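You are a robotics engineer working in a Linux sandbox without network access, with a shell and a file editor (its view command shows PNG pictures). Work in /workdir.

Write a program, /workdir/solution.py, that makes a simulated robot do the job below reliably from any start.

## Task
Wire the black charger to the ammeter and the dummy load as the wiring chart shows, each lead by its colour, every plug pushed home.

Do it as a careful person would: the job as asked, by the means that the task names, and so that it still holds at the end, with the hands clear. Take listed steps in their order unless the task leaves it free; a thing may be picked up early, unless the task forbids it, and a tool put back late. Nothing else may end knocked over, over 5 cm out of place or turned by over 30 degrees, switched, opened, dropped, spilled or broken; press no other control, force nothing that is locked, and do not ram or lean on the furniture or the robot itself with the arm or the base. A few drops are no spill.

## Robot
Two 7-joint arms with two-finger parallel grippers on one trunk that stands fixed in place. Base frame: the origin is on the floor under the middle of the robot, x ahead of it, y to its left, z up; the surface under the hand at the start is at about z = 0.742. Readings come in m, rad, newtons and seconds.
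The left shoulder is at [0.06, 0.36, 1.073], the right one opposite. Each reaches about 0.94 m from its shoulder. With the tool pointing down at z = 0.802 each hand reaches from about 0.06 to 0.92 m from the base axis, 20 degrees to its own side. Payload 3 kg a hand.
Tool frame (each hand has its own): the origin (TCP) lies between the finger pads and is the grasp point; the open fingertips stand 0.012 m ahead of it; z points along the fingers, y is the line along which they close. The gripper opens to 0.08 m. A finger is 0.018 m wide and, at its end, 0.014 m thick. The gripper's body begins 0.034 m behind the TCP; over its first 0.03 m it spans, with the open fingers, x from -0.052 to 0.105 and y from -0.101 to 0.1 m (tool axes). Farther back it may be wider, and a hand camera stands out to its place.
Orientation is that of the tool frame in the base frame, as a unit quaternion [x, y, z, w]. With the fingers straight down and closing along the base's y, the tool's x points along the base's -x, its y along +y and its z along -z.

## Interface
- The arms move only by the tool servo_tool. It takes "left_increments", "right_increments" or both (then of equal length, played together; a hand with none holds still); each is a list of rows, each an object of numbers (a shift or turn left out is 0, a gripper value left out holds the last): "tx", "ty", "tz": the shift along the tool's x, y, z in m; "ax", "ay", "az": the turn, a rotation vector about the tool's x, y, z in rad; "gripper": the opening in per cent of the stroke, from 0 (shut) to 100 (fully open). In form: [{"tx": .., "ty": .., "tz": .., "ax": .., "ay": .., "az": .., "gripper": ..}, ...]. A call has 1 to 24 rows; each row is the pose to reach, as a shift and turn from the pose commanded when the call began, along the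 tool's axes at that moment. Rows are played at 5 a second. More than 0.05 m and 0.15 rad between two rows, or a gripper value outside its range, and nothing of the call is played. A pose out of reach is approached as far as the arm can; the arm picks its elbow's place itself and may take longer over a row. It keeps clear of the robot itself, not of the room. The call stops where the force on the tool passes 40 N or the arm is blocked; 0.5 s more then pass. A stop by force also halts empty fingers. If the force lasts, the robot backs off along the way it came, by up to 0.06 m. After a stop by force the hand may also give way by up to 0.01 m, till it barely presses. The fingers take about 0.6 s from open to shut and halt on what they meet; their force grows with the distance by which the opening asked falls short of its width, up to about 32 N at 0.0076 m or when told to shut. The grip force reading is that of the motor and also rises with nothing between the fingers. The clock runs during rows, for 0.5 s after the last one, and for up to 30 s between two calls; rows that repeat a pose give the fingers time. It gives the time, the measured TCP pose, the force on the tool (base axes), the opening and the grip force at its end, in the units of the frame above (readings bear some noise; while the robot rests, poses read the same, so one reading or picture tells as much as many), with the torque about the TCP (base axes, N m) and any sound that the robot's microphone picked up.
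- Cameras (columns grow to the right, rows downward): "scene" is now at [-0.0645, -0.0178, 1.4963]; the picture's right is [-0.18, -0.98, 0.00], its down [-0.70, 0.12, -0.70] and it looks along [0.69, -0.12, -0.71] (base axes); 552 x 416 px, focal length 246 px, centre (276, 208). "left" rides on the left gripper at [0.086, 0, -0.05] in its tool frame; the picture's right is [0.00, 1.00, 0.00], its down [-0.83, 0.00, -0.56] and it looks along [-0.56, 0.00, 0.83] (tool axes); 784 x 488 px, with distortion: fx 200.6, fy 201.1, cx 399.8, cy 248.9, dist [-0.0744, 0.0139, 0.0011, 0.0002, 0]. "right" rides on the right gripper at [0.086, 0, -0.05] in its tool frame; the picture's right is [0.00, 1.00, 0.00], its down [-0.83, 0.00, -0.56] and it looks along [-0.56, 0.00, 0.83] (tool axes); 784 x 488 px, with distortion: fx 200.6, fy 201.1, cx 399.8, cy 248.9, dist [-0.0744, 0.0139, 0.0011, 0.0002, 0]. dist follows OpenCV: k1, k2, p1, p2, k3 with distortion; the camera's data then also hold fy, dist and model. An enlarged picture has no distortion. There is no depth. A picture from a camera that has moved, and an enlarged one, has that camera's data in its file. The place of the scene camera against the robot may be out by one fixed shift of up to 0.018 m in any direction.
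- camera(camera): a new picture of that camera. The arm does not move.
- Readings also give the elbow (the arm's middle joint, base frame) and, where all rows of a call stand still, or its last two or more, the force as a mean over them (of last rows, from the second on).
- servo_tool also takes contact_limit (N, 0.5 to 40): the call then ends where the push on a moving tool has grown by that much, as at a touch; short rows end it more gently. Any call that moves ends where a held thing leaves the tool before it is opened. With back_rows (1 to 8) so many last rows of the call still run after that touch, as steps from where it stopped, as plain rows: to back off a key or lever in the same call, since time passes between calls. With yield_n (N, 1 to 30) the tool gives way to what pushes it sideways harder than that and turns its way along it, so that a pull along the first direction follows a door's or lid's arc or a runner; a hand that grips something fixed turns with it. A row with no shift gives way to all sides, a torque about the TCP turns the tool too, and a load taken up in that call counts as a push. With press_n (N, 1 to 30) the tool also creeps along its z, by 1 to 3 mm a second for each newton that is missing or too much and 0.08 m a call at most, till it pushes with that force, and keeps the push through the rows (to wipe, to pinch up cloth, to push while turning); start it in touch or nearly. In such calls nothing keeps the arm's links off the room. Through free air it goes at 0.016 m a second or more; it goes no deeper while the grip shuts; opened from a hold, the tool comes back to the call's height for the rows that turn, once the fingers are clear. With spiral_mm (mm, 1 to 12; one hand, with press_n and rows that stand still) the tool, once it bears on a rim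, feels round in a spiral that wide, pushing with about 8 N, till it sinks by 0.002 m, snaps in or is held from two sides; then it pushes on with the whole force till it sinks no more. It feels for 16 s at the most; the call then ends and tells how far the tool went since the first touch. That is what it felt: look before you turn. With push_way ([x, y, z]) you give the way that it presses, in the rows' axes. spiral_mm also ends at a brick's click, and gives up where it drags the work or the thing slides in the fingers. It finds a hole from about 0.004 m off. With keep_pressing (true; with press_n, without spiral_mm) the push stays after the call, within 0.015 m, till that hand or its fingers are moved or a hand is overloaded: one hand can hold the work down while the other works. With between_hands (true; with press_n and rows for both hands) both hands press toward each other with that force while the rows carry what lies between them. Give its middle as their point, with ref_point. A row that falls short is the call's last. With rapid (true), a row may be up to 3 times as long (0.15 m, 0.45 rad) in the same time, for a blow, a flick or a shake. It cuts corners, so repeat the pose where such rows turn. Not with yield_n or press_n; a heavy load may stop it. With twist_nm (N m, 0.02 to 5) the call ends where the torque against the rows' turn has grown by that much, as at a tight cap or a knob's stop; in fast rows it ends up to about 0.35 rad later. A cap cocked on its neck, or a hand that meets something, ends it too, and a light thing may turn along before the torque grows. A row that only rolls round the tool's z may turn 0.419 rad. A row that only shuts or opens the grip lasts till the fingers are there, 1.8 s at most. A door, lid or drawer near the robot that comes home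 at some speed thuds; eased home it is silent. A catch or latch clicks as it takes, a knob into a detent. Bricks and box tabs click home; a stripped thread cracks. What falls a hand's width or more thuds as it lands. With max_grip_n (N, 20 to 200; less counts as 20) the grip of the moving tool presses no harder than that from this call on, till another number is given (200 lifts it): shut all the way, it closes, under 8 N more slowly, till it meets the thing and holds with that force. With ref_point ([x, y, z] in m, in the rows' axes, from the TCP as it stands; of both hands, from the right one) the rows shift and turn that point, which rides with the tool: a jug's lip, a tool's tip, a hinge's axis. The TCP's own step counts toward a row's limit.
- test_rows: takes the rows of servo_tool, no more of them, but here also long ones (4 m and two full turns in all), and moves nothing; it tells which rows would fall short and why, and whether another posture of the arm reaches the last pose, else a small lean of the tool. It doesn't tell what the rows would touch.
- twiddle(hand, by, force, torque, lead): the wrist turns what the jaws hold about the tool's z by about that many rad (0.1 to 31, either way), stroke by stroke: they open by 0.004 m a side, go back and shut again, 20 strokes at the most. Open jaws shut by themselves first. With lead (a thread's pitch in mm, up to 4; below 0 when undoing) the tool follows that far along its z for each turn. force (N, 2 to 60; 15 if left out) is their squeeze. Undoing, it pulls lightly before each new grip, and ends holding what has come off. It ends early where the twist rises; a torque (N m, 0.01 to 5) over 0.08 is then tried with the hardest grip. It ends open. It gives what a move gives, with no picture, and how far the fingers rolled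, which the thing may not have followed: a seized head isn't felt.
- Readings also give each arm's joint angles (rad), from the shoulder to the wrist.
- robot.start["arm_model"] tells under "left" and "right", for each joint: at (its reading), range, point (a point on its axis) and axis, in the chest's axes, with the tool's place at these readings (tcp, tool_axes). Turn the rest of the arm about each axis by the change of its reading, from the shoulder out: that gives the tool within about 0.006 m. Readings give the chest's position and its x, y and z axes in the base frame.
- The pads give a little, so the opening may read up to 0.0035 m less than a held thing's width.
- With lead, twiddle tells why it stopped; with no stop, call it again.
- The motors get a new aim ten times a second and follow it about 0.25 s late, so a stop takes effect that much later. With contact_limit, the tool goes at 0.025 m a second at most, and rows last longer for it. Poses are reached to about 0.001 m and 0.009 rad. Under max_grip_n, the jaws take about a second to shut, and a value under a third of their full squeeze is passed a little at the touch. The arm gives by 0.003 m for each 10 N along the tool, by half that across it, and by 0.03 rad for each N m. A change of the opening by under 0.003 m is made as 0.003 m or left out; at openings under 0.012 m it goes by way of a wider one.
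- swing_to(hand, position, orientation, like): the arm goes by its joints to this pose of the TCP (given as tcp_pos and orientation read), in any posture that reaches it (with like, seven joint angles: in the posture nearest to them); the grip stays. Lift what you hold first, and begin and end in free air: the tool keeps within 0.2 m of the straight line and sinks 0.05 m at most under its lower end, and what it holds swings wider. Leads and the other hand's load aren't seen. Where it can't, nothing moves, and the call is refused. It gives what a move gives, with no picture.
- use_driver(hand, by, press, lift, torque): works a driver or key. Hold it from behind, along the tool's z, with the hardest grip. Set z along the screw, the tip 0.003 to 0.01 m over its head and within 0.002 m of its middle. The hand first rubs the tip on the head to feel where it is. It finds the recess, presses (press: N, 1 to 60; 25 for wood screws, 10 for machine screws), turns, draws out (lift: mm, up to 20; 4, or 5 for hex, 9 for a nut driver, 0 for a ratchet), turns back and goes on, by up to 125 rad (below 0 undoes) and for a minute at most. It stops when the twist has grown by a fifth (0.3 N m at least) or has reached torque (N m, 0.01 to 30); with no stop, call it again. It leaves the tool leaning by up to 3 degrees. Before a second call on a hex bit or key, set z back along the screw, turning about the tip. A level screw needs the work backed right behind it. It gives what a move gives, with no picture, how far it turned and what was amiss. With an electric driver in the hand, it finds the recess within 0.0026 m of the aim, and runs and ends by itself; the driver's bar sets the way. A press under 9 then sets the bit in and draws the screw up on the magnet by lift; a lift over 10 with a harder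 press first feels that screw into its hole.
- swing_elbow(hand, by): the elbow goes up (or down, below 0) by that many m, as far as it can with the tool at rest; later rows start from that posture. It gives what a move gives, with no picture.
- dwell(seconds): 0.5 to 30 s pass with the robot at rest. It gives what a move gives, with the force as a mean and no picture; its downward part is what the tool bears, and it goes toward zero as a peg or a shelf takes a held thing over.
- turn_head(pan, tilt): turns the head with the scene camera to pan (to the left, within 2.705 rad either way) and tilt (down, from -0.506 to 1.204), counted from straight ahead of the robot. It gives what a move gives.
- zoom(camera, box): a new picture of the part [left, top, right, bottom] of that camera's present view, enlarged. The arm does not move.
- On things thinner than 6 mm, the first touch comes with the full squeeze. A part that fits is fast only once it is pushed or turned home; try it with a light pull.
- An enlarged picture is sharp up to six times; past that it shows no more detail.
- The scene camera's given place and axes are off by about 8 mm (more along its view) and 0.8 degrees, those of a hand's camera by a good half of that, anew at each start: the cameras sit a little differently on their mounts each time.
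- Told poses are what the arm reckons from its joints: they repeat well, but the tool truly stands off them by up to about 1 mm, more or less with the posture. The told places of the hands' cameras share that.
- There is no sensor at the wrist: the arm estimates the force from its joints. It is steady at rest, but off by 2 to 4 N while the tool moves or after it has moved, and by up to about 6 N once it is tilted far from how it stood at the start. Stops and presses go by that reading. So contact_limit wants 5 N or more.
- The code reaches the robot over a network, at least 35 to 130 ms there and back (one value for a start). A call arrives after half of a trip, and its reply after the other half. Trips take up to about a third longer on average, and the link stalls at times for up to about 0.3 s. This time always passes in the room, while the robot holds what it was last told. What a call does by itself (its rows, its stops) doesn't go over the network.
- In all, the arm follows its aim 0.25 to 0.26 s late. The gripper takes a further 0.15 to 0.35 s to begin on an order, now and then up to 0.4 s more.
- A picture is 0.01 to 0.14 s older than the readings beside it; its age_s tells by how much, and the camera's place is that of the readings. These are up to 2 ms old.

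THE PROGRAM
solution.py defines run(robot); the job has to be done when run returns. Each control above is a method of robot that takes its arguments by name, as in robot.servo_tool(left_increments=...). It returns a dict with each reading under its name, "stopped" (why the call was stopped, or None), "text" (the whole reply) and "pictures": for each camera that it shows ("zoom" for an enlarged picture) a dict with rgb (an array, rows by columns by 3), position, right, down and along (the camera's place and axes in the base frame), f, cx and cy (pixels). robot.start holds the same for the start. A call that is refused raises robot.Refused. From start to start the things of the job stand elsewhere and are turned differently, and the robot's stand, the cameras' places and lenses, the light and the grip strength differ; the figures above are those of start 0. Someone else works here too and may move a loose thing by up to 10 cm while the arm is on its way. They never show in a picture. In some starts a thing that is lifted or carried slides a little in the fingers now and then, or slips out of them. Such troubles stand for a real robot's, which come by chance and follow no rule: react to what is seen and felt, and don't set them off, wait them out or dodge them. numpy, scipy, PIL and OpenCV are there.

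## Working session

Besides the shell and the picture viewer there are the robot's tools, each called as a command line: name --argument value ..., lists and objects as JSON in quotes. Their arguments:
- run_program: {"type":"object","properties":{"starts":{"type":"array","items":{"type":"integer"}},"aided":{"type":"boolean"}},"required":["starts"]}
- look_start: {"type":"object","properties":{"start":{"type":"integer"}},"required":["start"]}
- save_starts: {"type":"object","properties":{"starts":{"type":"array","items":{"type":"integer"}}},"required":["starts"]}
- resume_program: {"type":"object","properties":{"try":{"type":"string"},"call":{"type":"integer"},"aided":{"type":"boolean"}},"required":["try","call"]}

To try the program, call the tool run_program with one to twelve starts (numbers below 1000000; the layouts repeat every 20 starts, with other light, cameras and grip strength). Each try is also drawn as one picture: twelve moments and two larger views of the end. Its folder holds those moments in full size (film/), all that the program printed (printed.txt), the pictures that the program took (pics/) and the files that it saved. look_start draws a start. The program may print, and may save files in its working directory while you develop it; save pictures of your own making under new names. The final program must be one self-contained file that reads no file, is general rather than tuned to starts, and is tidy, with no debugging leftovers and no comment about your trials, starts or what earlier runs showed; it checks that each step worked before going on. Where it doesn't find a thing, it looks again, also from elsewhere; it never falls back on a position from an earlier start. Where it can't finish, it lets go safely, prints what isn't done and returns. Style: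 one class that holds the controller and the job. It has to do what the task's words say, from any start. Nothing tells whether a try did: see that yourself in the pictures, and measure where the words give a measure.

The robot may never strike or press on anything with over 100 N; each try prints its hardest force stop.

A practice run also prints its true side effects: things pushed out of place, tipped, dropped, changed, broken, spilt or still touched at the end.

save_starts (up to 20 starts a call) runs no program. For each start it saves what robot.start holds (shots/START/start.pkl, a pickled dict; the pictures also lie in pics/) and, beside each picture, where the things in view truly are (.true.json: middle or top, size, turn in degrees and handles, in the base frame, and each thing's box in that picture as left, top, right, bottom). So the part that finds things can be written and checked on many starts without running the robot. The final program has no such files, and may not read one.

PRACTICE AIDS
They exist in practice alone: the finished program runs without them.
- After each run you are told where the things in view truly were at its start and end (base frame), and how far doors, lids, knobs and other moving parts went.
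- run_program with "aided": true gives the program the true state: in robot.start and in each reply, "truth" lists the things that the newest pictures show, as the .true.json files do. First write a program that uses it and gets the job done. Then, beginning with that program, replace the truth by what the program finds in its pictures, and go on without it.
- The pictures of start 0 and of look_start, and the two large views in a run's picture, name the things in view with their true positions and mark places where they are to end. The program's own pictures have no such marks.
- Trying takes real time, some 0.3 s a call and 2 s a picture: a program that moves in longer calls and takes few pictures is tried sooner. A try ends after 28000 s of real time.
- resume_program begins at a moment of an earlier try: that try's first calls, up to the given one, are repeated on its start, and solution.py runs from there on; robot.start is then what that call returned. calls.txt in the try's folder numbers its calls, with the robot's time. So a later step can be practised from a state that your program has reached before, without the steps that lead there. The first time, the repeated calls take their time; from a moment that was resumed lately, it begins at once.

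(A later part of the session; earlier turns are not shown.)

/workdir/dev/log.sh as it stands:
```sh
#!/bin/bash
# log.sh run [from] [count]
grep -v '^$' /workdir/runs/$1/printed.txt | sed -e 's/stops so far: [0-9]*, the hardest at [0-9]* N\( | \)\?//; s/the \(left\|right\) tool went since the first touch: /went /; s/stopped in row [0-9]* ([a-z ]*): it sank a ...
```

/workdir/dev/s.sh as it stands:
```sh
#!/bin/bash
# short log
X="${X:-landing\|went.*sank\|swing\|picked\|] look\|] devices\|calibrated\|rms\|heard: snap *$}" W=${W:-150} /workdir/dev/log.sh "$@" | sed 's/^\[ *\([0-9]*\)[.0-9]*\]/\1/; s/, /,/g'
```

```bash
cd /workdir; export X='landing\|went.*sank\|swing\|picked\|] devices\|calibrated\|rms\|] look\|WIDTH 0.002\|^end'; W=150 dev/s.sh 038_start31 | tail -32; grep -h -i -B2 -A3 "stopped\|40 N" runs/038_start2[12]/printed.txt | cut -c1-220 | head -40
```

```text
248 hold [ 21.5 -13.1 26.6] > [ 22.3 -13.5 26.6] err [ 1.3 0.2 -0.2] w 0.0123
258 * heard: snap @push_home
261 INSERT True [ 1.3 -0.3 -0.2] 9/-3@-3.4 8/-3@1.4 -0/5@1.3 1/3@1.3
291 MOVE wire black right load c1.66 [[0.527,-0.251,101,27,0],[0.633,-0.294,0,27,0]] v41 stuck 5s
Trying again: the plug has slid too far in the fingers
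352 MOVE wire black left charger c1.70 [[0.516,-0.205,21,27,0],[0.653,0.11,-15,27,0]] v47 stuck 6s
386 hold [ 21.6 -12.5 27.3] > unclear err [ 0.3 -0.4 0.2] w 0.0123
396 * heard: snap @push_home
398 INSERT True [ 0.6 0.5 -0.2] 11/0@-3.4 7/0@0.6 -0/1@0.6
417 MOVE wire black right load c2.57 [[0.459,-0.274,175,27,0],[0.633,-0.294,0,27,0]] v54 stuck 5s
445 hold [ 21.8 -12.8 27.4] > [ 23.1 -13.3 27.7] err [ 0.9 -0.4 0.4] w 0.0123
454 * heard: snap @push_home
456 INSERT True [1.6 0.4 0.3] 11/-0@-3.0 8/0@1.6 1/1@1.6
480 MOVE wire red right ammeter c2.39 [[0.47,-0.18,68,27,0],[0.633,-0.051,-1,27,0]] v60 stuck 2s
510 hold [ 21.5 -13. 27.1] > [ 23.4 -14. 27.6] err [1.7 0.2 0.3] w 0.0123
520 * heard: snap @push_home
522 INSERT True [1.6 0.2 0.1] 9/2@-3.2 8/1@1.7 0/-4@1.6
528 SHORT at [ 0.601 -0.052 0.883 -0.161 27.073 -0.669] goal [ 0.602 -0.05 0.942 -0.27 26.601 -0.643] [0.81,0.724,-0.215,1.508,2.847,-0.572,
528 LOW after lift [ 0.6014 -0.052 0.8829] [ 0. 1.8 -0.3]
545 MOVE wire red right charger c3.26 [[0.425,-0.16,58,22,0],[0.642,0.068,-15,22,0]] v66 stuck 2s
580 hold [ 19.8 -12.6 22.1] > [ 20.7 -13.3 22.6] err [-0. 0.6 0.5] w 0.0122
592 * heard: snap @push_home
595 INSERT True [1.4 0.8 0. ] 8/3@-3.8 15/2@-2.5 15/-0@1.5 4/-4@1.4 3/-3@1.4
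624 MOVE wire green left charger c2.30 [[0.414,0.065,-103,27,0],[0.665,0.153,-15,27,0]] v73 stuck 5s
652 CHARGER moved [-0.8 2.5] 0.0
652 hold [ 22. -12.6 27. ] > [ 22. -13.3 26.5] err [ 1. -0.3 0.7] w 0.0122
663 * heard: snap @push_home
665 INSERT True [ 2.2 -0.7 0.1] 11/-0@-1.8 9/-0@2.1 -1/-0@2.2
687 MOVE wire green left load c4.21 [[0.459,0.056,-102,27,0],[0.633,-0.25,0,27,-3]] v80 stuck 2s
726 hold [ 21.9 -12.8 26.7] > [ 22.3 -13.2 27.2] err [ 1.2 -0. 0.3] w 0.0122
747 INSERT True [ 0.9 -0.1 -1.2] 10/-3@-3.3 15/-4@-2.3 20/-4@-0.1 27/-5@-0.0 30/-5@1.3 30/-2@1.7 29/-1@2.2 7/10@2.0 4/8@2.0 2/4@1.9 4/-1@1.8 -5/4
778 END seated 8
[  60.6]   landing -0.020 clutter 0.00 thr 0.00
[  74.8]   picked err [0.1 0.9] hold [ 16.7919 -11.5      8.1202] w 0.0124 grip 25.3
[  82.8]    * stopped in row 5 (left hand): the force on the tool changed by as much as was asked @lay_down
[  98.9] look 0 r(0.530,-0.161,78|0.04 e1) r(0.485,-0.153,78|0.04 e1) y(0.619,-0.078,-83|0.08 e1) y(0.525,-0.106,-70|0.11 e1) b(0.587,-0.195,60|0.08 e0) b(0.626,-0.220,58|0.10 e1) g(0.452,-0.017,-70|0.06 e1) g(0.495,-0.0
[ 107.3] MOVE rake yellow right  c0.68 [[0.639, -0.056, -0.0, 12.0, 0.0], [0.601, -0.056, -0.0, 12.0, 0.0]] v21 stuck yb 6s
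[ 131.8] look 0 r(0.485,-0.153,78|0.04 e1) r(0.530,-0.162,78|0.05 e1) y(0.580,-0.080,-101|0.05 e0) y(0.525,-0.106,-70|0.10 e1) b(0.587,-0.196,60|0.12 e1) b(0.627,-0.221,58|0.12 e0) g(0.451,-0.017,-70|0.06 e1) g(0.495,-0.
--
[ 183.2]   picked err [ 0.3 -1. ] hold [ 22.0756 -13.1     27.1067] w 0.0121 grip 25.5
[ 188.9]   hold [ 22.1 -13.1  27.1] > [ 23.1 -13.7  26.9] err [ 0.5 -0.4  0.1] w 0.0121
[ 194.7]    * the right tool went since the first touch: [0.0067, 0.0002, 0.0004] | stopped in row 5 (right hand): it sank and bears again, or is held from two sides @feel_in
[ 199.6]    * heard: snap @push_home
[ 201.5]   INSERT True [ 0.5  0.5 -0. ] 11/0@-3.4 10/1@0.4 2/0@0.5
[ 212.8] look 0 r(0.485,-0.153,78|0.04 e2) r(0.530,-0.162,78|0.05 e2) y(0.580,-0.080,-101|0.05 e1) y(0.526,-0.106,-70|0.10 e1) b(0.588,-0.196,60|0.11 e1) g(0.452,-0.017,-70|0.06 e1) g(0.496,-0.002,-69|0.13 e1) []
--
[ 233.0]   picked err [ 0.2 -1. ] hold [ 21.2567 -12.9     26.7192] w 0.0124 grip 25.3
[ 250.2]   hold [ 21.3 -12.9  26.7] > unclear err [ 0.1  0.8 -0.4] w 0.0124
[ 254.5]    * the right tool went since the first touch: [0.0067, 0.0008, 0.0002] | stopped in row 5 (right hand): it sank and bears again, or is held from two sides @feel_in
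[ 259.3]    * heard: snap @push_home
[ 261.3]   INSERT True [0.  0.4 0.4] 10/3@-4.6 7/1@0.0 2/-1@0.0
[ 273.1] look 0 r(0.485,-0.153,78|0.04 e1) r(0.556,-0.148,72|0.06 e2) y(0.580,-0.080,-101|0.08 e0) y(0.525,-0.106,-70|0.10 e1) g(0.452,-0.017,-70|0.06 e1) g(0.495,-0.002,-69|0.12 e1) []
--
[ 304.6]   picked err [-0.6  0.9] hold [ 21.9913 -12.3     26.8243] w 0.0124 grip 24.8
[ 313.3]   hold [ 22.  -12.3  26.8] > [ 23.1 -11.2  30.8] err [-0.4  0.1 -0.1] w 0.0124
[ 317.1]    * the left tool went since the first touch: [0.0064, 0.0, 0.0002] | stopped in row 5 (left hand): it sank and bears again, or is held from two sides @feel_in
[ 321.9]    * heard: snap @push_home
[ 323.8]   INSERT True [-0.9  0.1 -0.2] 9/-2@-5.1 9/-0@-0.9 0/4@-0.9
[ 337.7] look 0 r(0.484,-0.153,78|0.05 e1) r(0.556,-0.148,70|0.06 e2) y(0.580,-0.080,-100|0.19 e1) g(0.451,-0.017,-70|0.06 e1) g(0.495,-0.002,-69|0.07 e1) []
[ 337.7] MOVE wire yellow left load c3.17 [[0.584, -0.058, -100.0, 27.0, 0.0], [0.683, -0.205, 0.0, 27.0, -6.0]] v48 stuck  3s
[ 347.2]   landing 0.030 clutter 0.16 thr 0.02
[ 358.6]    * stopped in row 1 (left hand): the force on the tool passed its limit at 40 N (the readings are from after the  @grip
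Trying again: the fingers didn't close on the yellow plug
[ 375.1] look 0 r(0.484,-0.153,78|0.05 e1) r(0.562,-0.146,66|0.06 e2) y(0.584,-0.095,-97|0.18 e2) g(0.451,-0.016,-70|0.05 e1) g(0.496,-0.001,-67|0.06 e1) []
[ 375.1] MOVE wire yellow left load c2.80 [[0.587, -0.074, -97.0, 27.0, 0.0], [0.683, -0.205, 0.0, 27.0, -6.0]] v53 stuck  3s
--
[ 398.4]   picked err [0.3 1.4] hold [ 21.892  -12.8     26.9555] w 0.0121 grip 25.0
[ 409.8]   hold [ 21.9 -12.8  27. ] > [ 22.6 -12.9  27.5] err [-0.9  0.2  0.2] w 0.0121
[ 413.3]    * the left tool went since the first touch: [0.0068, -0.0001, 0.0008] | stopped in row 5 (left hand): it sank and bears again, or is held from two sides @feel_in
[ 419.1]    * heard: snap @push_home
[ 422.0]   INSERT True [ 0.6  0.1 -0.1] 9/-4@-4.1 18/-5@-3.4 14/-1@0.7 1/5@0.6 3/1@0.6
[ 441.3] look 0 r(0.484,-0.153,78|0.04 e1) r(0.575,-0.142,66|0.06 e1) g(0.451,-0.017,-70|0.06 e1) g(0.525,-0.022,-69|0.07 e1) []
```

```bash
cd /workdir; export X='landing\|went.*sank\|swing\|picked\|] devices\|calibrated\|rms\|heard: snap *|* *@\|INSERT True\| hold \|@lay_down\|WIDTH 0.002\|^end'; W=190 dev/s.sh 038_start32 | sed -E 's/ [ryg]\([^)]*\)//g'
```

```text
45 look 0 b(0.583,0.116,98|0.15 e1) b(0.541,0.103,96|0.21 e1) g(0.511,0.168,-
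53 MOVE draw red right c1.23 [[0.569,-0.165,76,8,0],[0.55,-0.188,76,8,0]] v16 stuck r 8s
81 look 0 b(0.583,0.115,99|0.16 e1) b(0.540,0.103,97|0.24 e2) g(0.512,0.168,-
81 MOVE wire red right ammeter c1.77 [[0.593,-0.066,70,27,0],[0.683,0.149,-0,27,0]] v20 stuck 3s
142 look 0 b(0.583,0.115,99|0.16 e1) b(0.540,0.103,97|0.24 e2) g(0.511,0.168,
150 MOVE wire red left charger c3.88 [[0.535,-0.03,55,27,0],[0.717,0.232,21,27,-33]] v26 stuck 6s
226 look 0 b(0.541,0.103,96|0.24 e2) b(0.584,0.116,97|0.32 e1)
226 MOVE wire yellow left ammeter c1.70 [[0.563,0.246,-99,27,0],[0.682,0.101,-0,27,0]] v33 stuck 2s
287 look 0 b(0.540,0.102,96|0.23 e2) b(0.583,0.115,97|0.26 e1)
287 MOVE draw black left c1.41 [[0.598,0.029,-76,8,0],[0.598,-0.061,-76,8,0]] v39 stuck b 4s
323 look 0 b(0.579,0.027,112|0.21 e2) b(0.540,0.102,97|0.23 e2)
323 MOVE relay yellow left c0.27 [[0.607,0.226,-103,-20,0],[0.56,0.271,-66,-20,0]] v43 stuck 3s
374 look 0 b(0.579,0.028,112|0.20 e2) b(0.540,0.102,97|0.23 e1)
374 MOVE wire yellow left load c2.04 [[0.56,0.284,-88,27,0],[0.683,-0.007,0,27,0]] v48 stuck 3s
445 look 0 b(0.580,0.028,111|0.22 e2) b(0.540,0.103,98|0.42 e1)
455 MOVE wire black right load c4.87 [[0.543,0.082,98,27,0],[0.683,-0.095,0,27,0]] v54 stuck 10s
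474 WIDTH 0.0 19.3 [0.5426 0.0806 0.7605]
Trying again: the fingers didn't close on the black plug
490 look 0 b(0.578,0.027,121|0.17 e3) b(0.526,0.126,104|0.32 e2) [([0.844,0.319,0.786],-70.0)]
490 MOVE wire black right load c2.44 [[0.531,0.105,105,27,0],[0.683,-0.095,0,27,0]] v59 stuck 2s
511 * TOUCH row 13 @carry
Trying again: a cable is caught
518 * TOUCH row 1 @recover
520 * TOUCH row 21 @recover
543 look 0 b(0.607,-0.016,37|0.42 e2) b(0.589,0.034,108|0.43 e3) [([0.844,0.319,0.786],-70.0)]
550 MOVE wire green left charger c2.17 [[0.511,0.189,-87,27,0],[0.688,0.308,21,27,0]] v64 stuck 6s
611 look 0 b(0.605,-0.017,37|0.46 e3) b(0.607,-0.015,38|0.49 e2)
611 MOVE wire green left load c2.93 [[0.464,0.188,-87,27,0],[0.683,-0.051,0,27,0]] v71 stuck 1s
680 look 0 b(0.595,0.025,95|0.53 e14) b(0.594,0.018,100|0.58 e20)
680 MOVE relay black left c2.29 [[0.597,0.005,-79,8,0],[0.512,-0.013,-158,8,0]] v77 stuck 2s
Trying again: the black plug doesn't lie as it was seen
694 look 0 b(0.585,0.037,111|0.40 e1) b(0.594,0.025,97|0.52 e14)
694 MOVE relay black left c2.40 [[0.596,0.012,-82,8,0],[0.499,0.01,-114,8,0]] v82 stuck 3s
Trying again: other leads lie over the black plug
707 look 0 b(0.586,0.037,111|0.20 e1) b(0.595,0.024,96|0.57 e15)
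720 MOVE draw black right c2.25 [[0.616,-0.132,85,25,0],[0.52,-0.248,85,25,0]] v87 stuck 15s
731 WIDTH 0.0012 34.0 [ 0.617 -0.133 0.7577]
757 look 0 b(0.634,-0.110,36|0.38 e1) b(0.612,-0.125,-40|0.59 e4) [([0.844,0.319,0.786],-70.0)]
764 MOVE wire black left load c0.87 [[0.596,-0.111,-41,27,0],[0.683,-0.095,0,27,0]] v91 stuck 6s
Trying again: the black plug doesn't lie as it was seen
775 look 0 b(0.633,-0.109,48|0.20 e1) b(0.609,-0.125,-43|0.47 e2)
775 MOVE wire black left load c0.90 [[0.594,-0.11,-43,27,0],[0.683,-0.095,0,27,0]] v96 stuck 2s
Trying again: the black plug doesn't lie as it was seen
786 look 0 b(0.633,-0.109,48|0.20 e1) b(0.611,-0.125,-42|0.49 e3)
786 MOVE wire black left load c0.89 [[0.595,-0.11,-42,27,0],[0.683,-0.095,0,27,0]] v101 stuck 2s
Trying again: the black plug doesn't lie as it was seen
798 look 0 b(0.633,-0.109,48|0.20 e1) b(0.610,-0.125,-43|0.46 e2)
798 MOVE wire black left load c0.90 [[0.594,-0.11,-44,27,0],[0.683,-0.095,0,27,0]] v106 stuck 2s
Trying again: the black plug doesn't lie as it was seen
809 look 0 b(0.633,-0.109,48|0.20 e1) b(0.610,-0.125,-42|0.49 e3)
809 MOVE wire black left load c0.90 [[0.594,-0.11,-43,27,0],[0.683,-0.095,0,27,0]] v111 stuck 2s
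Trying again: the black plug doesn't lie as it was seen
821 look 0 b(0.633,-0.109,48|0.20 e1) b(0.610,-0.125,-43|0.48 e2)
821 MOVE wire black left load c0.90 [[0.594,-0.11,-43,27,0],[0.683,-0.095,0,27,0]] v116 stuck 2s
Trying again: the black plug doesn't lie as it was seen
832 look 0 b(0.633,-0.109,48|0.20 e1) b(0.610,-0.125,-42|0.47 e3)
832 MOVE wire black left load c0.90 [[0.594,-0.11,-43,27,0],[0.683,-0.095,0,27,0]] v121 stuck 1s
Trying again: the black plug doesn't lie as it was seen
843 look 0 b(0.633,-0.109,48|0.20 e1) b(0.610,-0.125,-42|0.49 e3)
843 MOVE wire black left load c0.89 [[0.594,-0.11,-42,27,0],[0.683,-0.095,0,27,0]] v126 stuck 2s
Trying again: the black plug doesn't lie as it was seen
854 look 0 b(0.633,-0.109,49|0.20 e1) b(0.610,-0.125,-44|0.48 e2)
854 MOVE wire black left load c0.90 [[0.594,-0.11,-44,27,0],[0.683,-0.095,0,27,0]] v131 stuck 1s
Trying again: the black plug doesn't lie as it was seen
866 look 0 b(0.633,-0.109,48|0.20 e1) b(0.610,-0.125,-43|0.48 e3)
866 MOVE wire black left load c0.90 [[0.594,-0.11,-44,27,0],[0.683,-0.095,0,27,0]] v136 stuck 1s
Trying again: the black plug doesn't lie as it was seen
877 look 0 b(0.633,-0.109,48|0.20 e1) b(0.610,-0.125,-42|0.48 e2)
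877 MOVE wire black left load c0.90 [[0.594,-0.111,-43,27,0],[0.683,-0.095,0,27,0]] v141 stuck 2s
Trying again: the black plug doesn't lie as it was seen
888 look 0 b(0.633,-0.109,49|0.20 e1) b(0.610,-0.125,-43|0.48 e3)
888 MOVE wire black left load c0.90 [[0.594,-0.11,-43,27,0],[0.683,-0.095,0,27,0]] v146 stuck 1s
Trying again: the black plug doesn't lie as it was seen
900 look 0 b(0.633,-0.109,49|0.20 e1) b(0.601,-0.128,-159|0.45 e13)
900 MOVE draw black left c1.96 [[0.514,-0.246,40,25,0],[0.439,-0.246,40,25,0]] v151 stuck 3s
Trying again: the black plug doesn't lie as it was seen
912 look 0 b(0.634,-0.109,48|0.20 e1) b(0.610,-0.125,-43|0.47 e3)
912 no move v156
917 look 1 b(0.634,-0.109,48|0.20 e1) b(0.586,-0.102,137|0.38 e11) [([0.844,0.319,0.786],-70.0)]
917 no move v160
922 look 2 b(0.634,-0.109,48|0.20 e1) b(0.588,-0.108,146|0.51 e6)
922 no move v164
927 look 3 b(0.634,-0.109,48|0.20 e1) b(0.588,-0.099,119|0.41 e12)
934 MOVE draw black right c2.02 [[0.54,-0.221,48,8,0],[0.511,-0.256,48,8,0]] v168 stuck b 7s
Trying again: the black plug doesn't lie as it was seen
944 look 0 b(0.634,-0.109,48|0.20 e1) b(0.607,-0.129,-49|0.20 e1) [([0.844,0.319,0.786],-70.0)]
944 no move v173
955 look 1 b(0.634,-0.109,48|0.20 e1) b(0.607,-0.129,-49|0.20 e1) [([0.844,0.319,0.786],-70.0)]
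955 no move v177
960 look 2 b(0.634,-0.109,48|0.20 e1) b(0.607,-0.129,-49|0.20 e1)
960 no move v181
965 look 3 b(0.634,-0.109,48|0.20 e1) b(0.607,-0.129,-49|0.20 e1)
965 no move v185
970 look 4 b(0.634,-0.109,48|0.20 e1) b(0.607,-0.129,-49|0.20 e1) [([0.844,0.319,0.786],-70.0)]
970 no move v189
974 look 5 b(0.634,-0.109,48|0.20 e1) b(0.607,-0.129,-49|0.20 e1)
974 no move v193
979 look 6 b(0.607,-0.129,-49|0.20 e1) b(0.634,-0.109,48|0.20 e1) [([0.844,0.319,0.786],-70.0)]
979 no move v197
Not done: the black lead isn't plugged into the charger.
Not done: the black lead isn't plugged into the load.
984 END seated 6
```

```bash
cd /workdir/dev; grep -c "pop" ../runs/0*/printed.txt | grep -v ":0"; python3 - <<'E'
import glob,re
n=0
for f in sorted(glob.glob('/workdir/runs/0[1-3]*/printed.txt')):
    L=open(f).read().split('\n'); snap=False
    for l in L:
        if 'snap' in l: snap=True
        if 'INSERT' in l:
            if 'True' in l:
                n+=1
                if not snap: print(f[14:25],l[:170])
            snap=False
print(n)
E
python3 lv.py 038_start32 3 440 55 60 83 88 92 97; cp ../pics/s.png ../pics/s1.png; ls ../runs/038_start31/v08*; python3 lv.py 038_start31 2 660 82 83 84 85
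```

```text
../runs/018_start14/printed.txt:1
../runs/037_start37/printed.txt:1
014_start9/ [ 371.8]   INSERT True [  1.8   5.7 -10.4] 10/-4@-4.4 20/-4@-4.4 25/-2@-4.1 29/-3@-3.2 28/-2@-2.0 28/0@-1.3 28/-2@2.0 2/5@1.9 2/3@1.9 -6/4@1.9 0/1@1.8
038_start31 [ 747.1]   INSERT True [ 0.9 -0.1 -1.2] 10/-3@-3.3 15/-4@-2.3 20/-4@-0.1 27/-5@-0.0 30/-5@1.3 30/-2@1.7 29/-1@2.2 7/10@2.0 4/8@2.0 2/4@1.9 4/-1@1.8 -5/4@0.9 1/-1@0.9
402
../runs/038_start31/v080_ov.pkl
../runs/038_start31/v081_pickZ.pkl
../runs/038_start31/v082_holdZ.pkl
../runs/038_start31/v083_ovZ.pkl
../runs/038_start31/v084_ovZ.pkl
../runs/038_start31/v085_ovZ.pkl
../runs/038_start31/v086_ov.pkl
```

View /workdir/pics/s1.png

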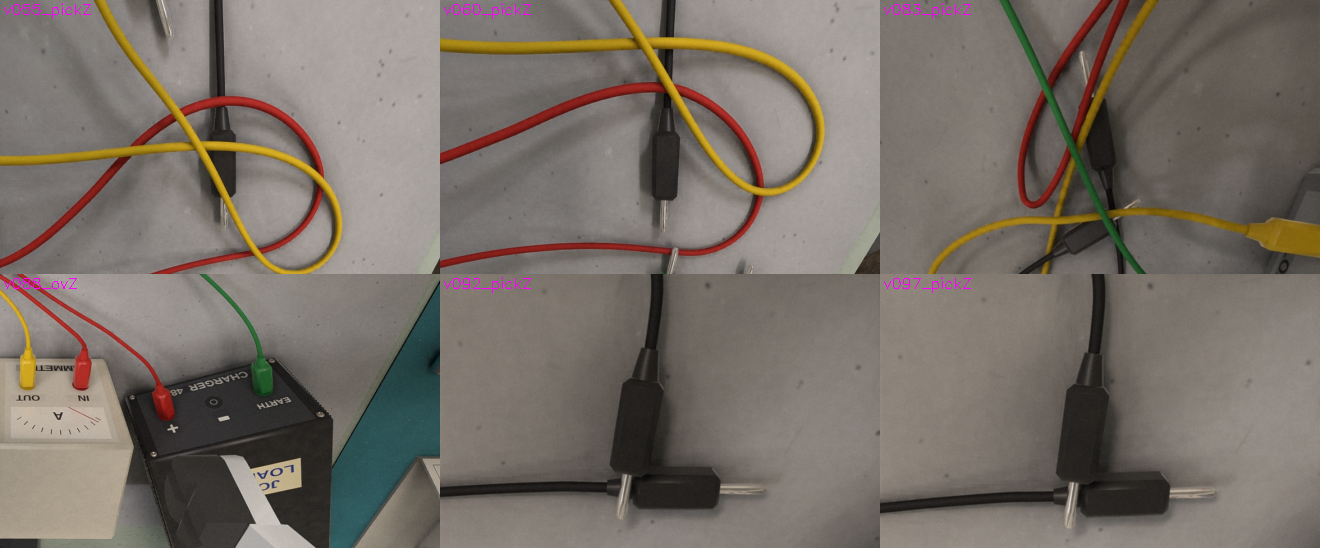

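View /workdir/pics/s.png

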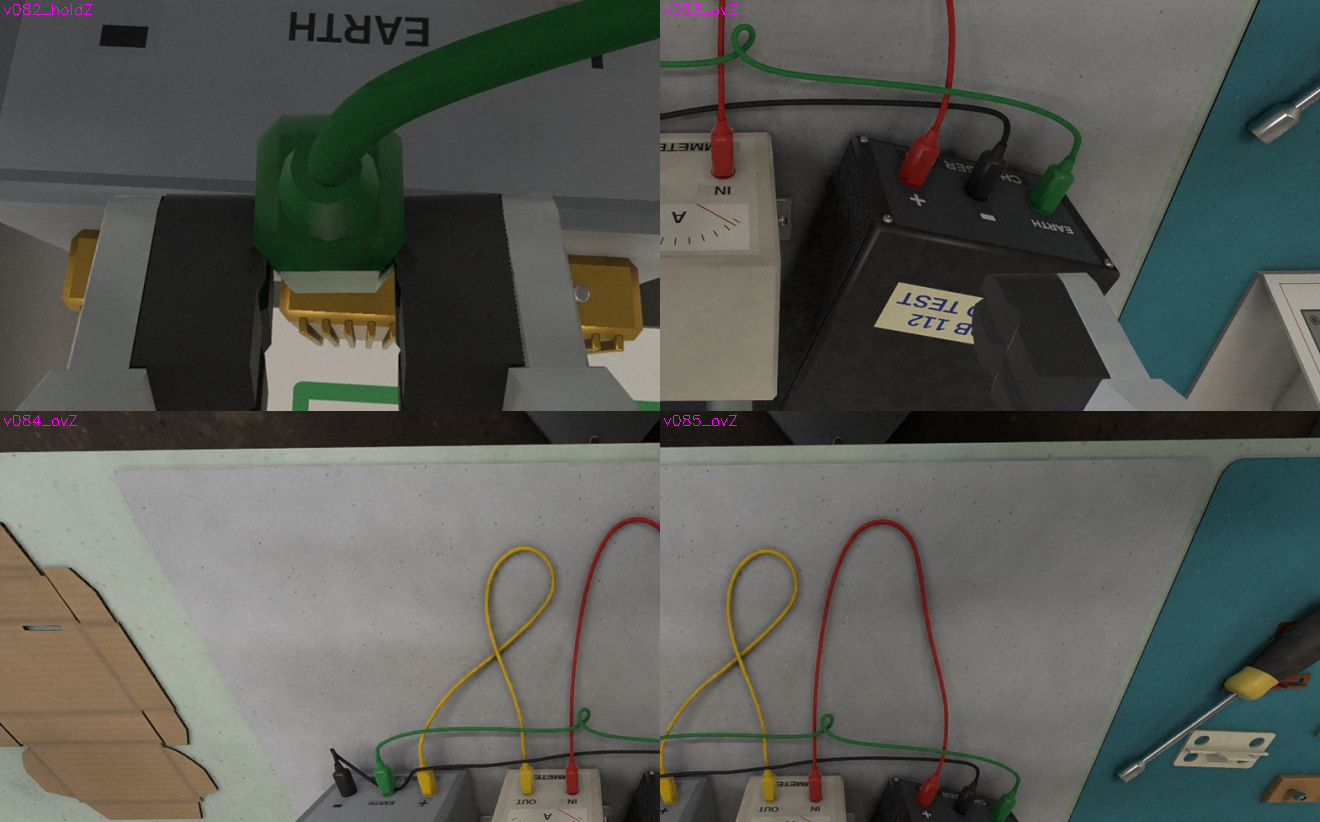

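```bash
cd /workdir/dev; wc -l p_*.py tail*.py; cat p_head.py
```

```text
    59 p_head.py
   876 p_job.py
   278 p_motion.py
   587 p_vision.py
   129 tail_dev.py
    18 tail_exp.py
     4 tail_final.py
  1951 total
"""Wires the charger to the ammeter and the dummy load with four banana leads."""
from contextlib import contextmanager, suppress
from functools import lru_cache, partial
from itertools import product
from types import SimpleNamespace as Rec

import cv2
import numpy as np
from scipy.optimize import least_squares
from scipy.spatial.transform import Rotation

rad = np.radians
UP = np.array([0.0, 0.0, 1.0])

TABLE = 0.742
SOCKET_HEIGHT = 0.042
APRON, APRON_SIDE = 0.30, 0.35  # the free bench reaches this far in front of the panels, and to either side

# The wiring chart: every lead joins the two sockets of its own colour.
CHART = {
    "red": ("charger", "ammeter"),
    "yellow": ("ammeter", "load"),
    "black": ("charger", "load"),
    "green": ("charger", "load"),
}
# Width, depth and height of each case, and how far left of its middle the sockets sit.
DEVICES = {
    "charger": Rec(size=(0.150, 0.255, 0.089), sockets={"green": 0.044, "black": 0.0, "red": -0.044}),
    "ammeter": Rec(size=(0.106, 0.110, 0.112), sockets={"red": 0.024, "yellow": -0.024}),
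    "load": Rec(size=(0.150, 0.130, 0.092), sockets={"yellow": 0.044, "green": 0.0, "black": -0.044}),
}
RING_RADIUS = 0.0075
MARK_CELL = 0.0006
HANDLE_LENGTH, HANDLE_RADIUS = 0.095, 0.016  # of the nut spinner that lies beside the work
# How a thin cable shifts the red, green and blue of the bench behind it.
CABLE_TINT = {"red": (0.6, -0.6, -0.5), "yellow": (0.5, 0.3, -0.9), "green": (-0.9, 0.7, -0.3), "black": (-0.4, -0.4, -0.4)}

# A plug is measured from its shoulder, the face that meets the panel.
PIN, BODY, TAIL = 0.016, 0.030, 0.009
PLUG_HALF, CHAMFER = 0.0065, 0.0024
FLAT = PLUG_HALF - CHAMFER
CABLE_LENGTH = 0.53

HANDS = ("left", "right")
SIDE = {"left": 1, "right": -1}
SHOULDER = np.array([0.06, 0.36, 1.073])
FINGERS_DOWN = np.diag([-1.0, 1.0, -1.0])
ON_EDGES = 0.0138     # with a wider opening the fingers hold a plug by its edges
GRIP_BACK = 0.022     # the tool's middle grips this far behind a plug's shoulder
GRIP_LIFT = 0.0045    # the fingertips stay this high, above any cable that lies beside the plug
GRIP_OPEN = 0.027     # opening with which the fingers go round a plug
PINCH_OPEN = 0.018    # and round a cable
LEAD_REACH = 0.40     # a plug is never laid farther than this from its seated twin
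OPEN_GROUND = 0.12    # this far from the cases a plug can be gripped however it is turned
GIVE = 0.0003         # metres that the arm gives for a newton

Setback = RuntimeError  # a step didn't work; the job looks afresh and plans again
```

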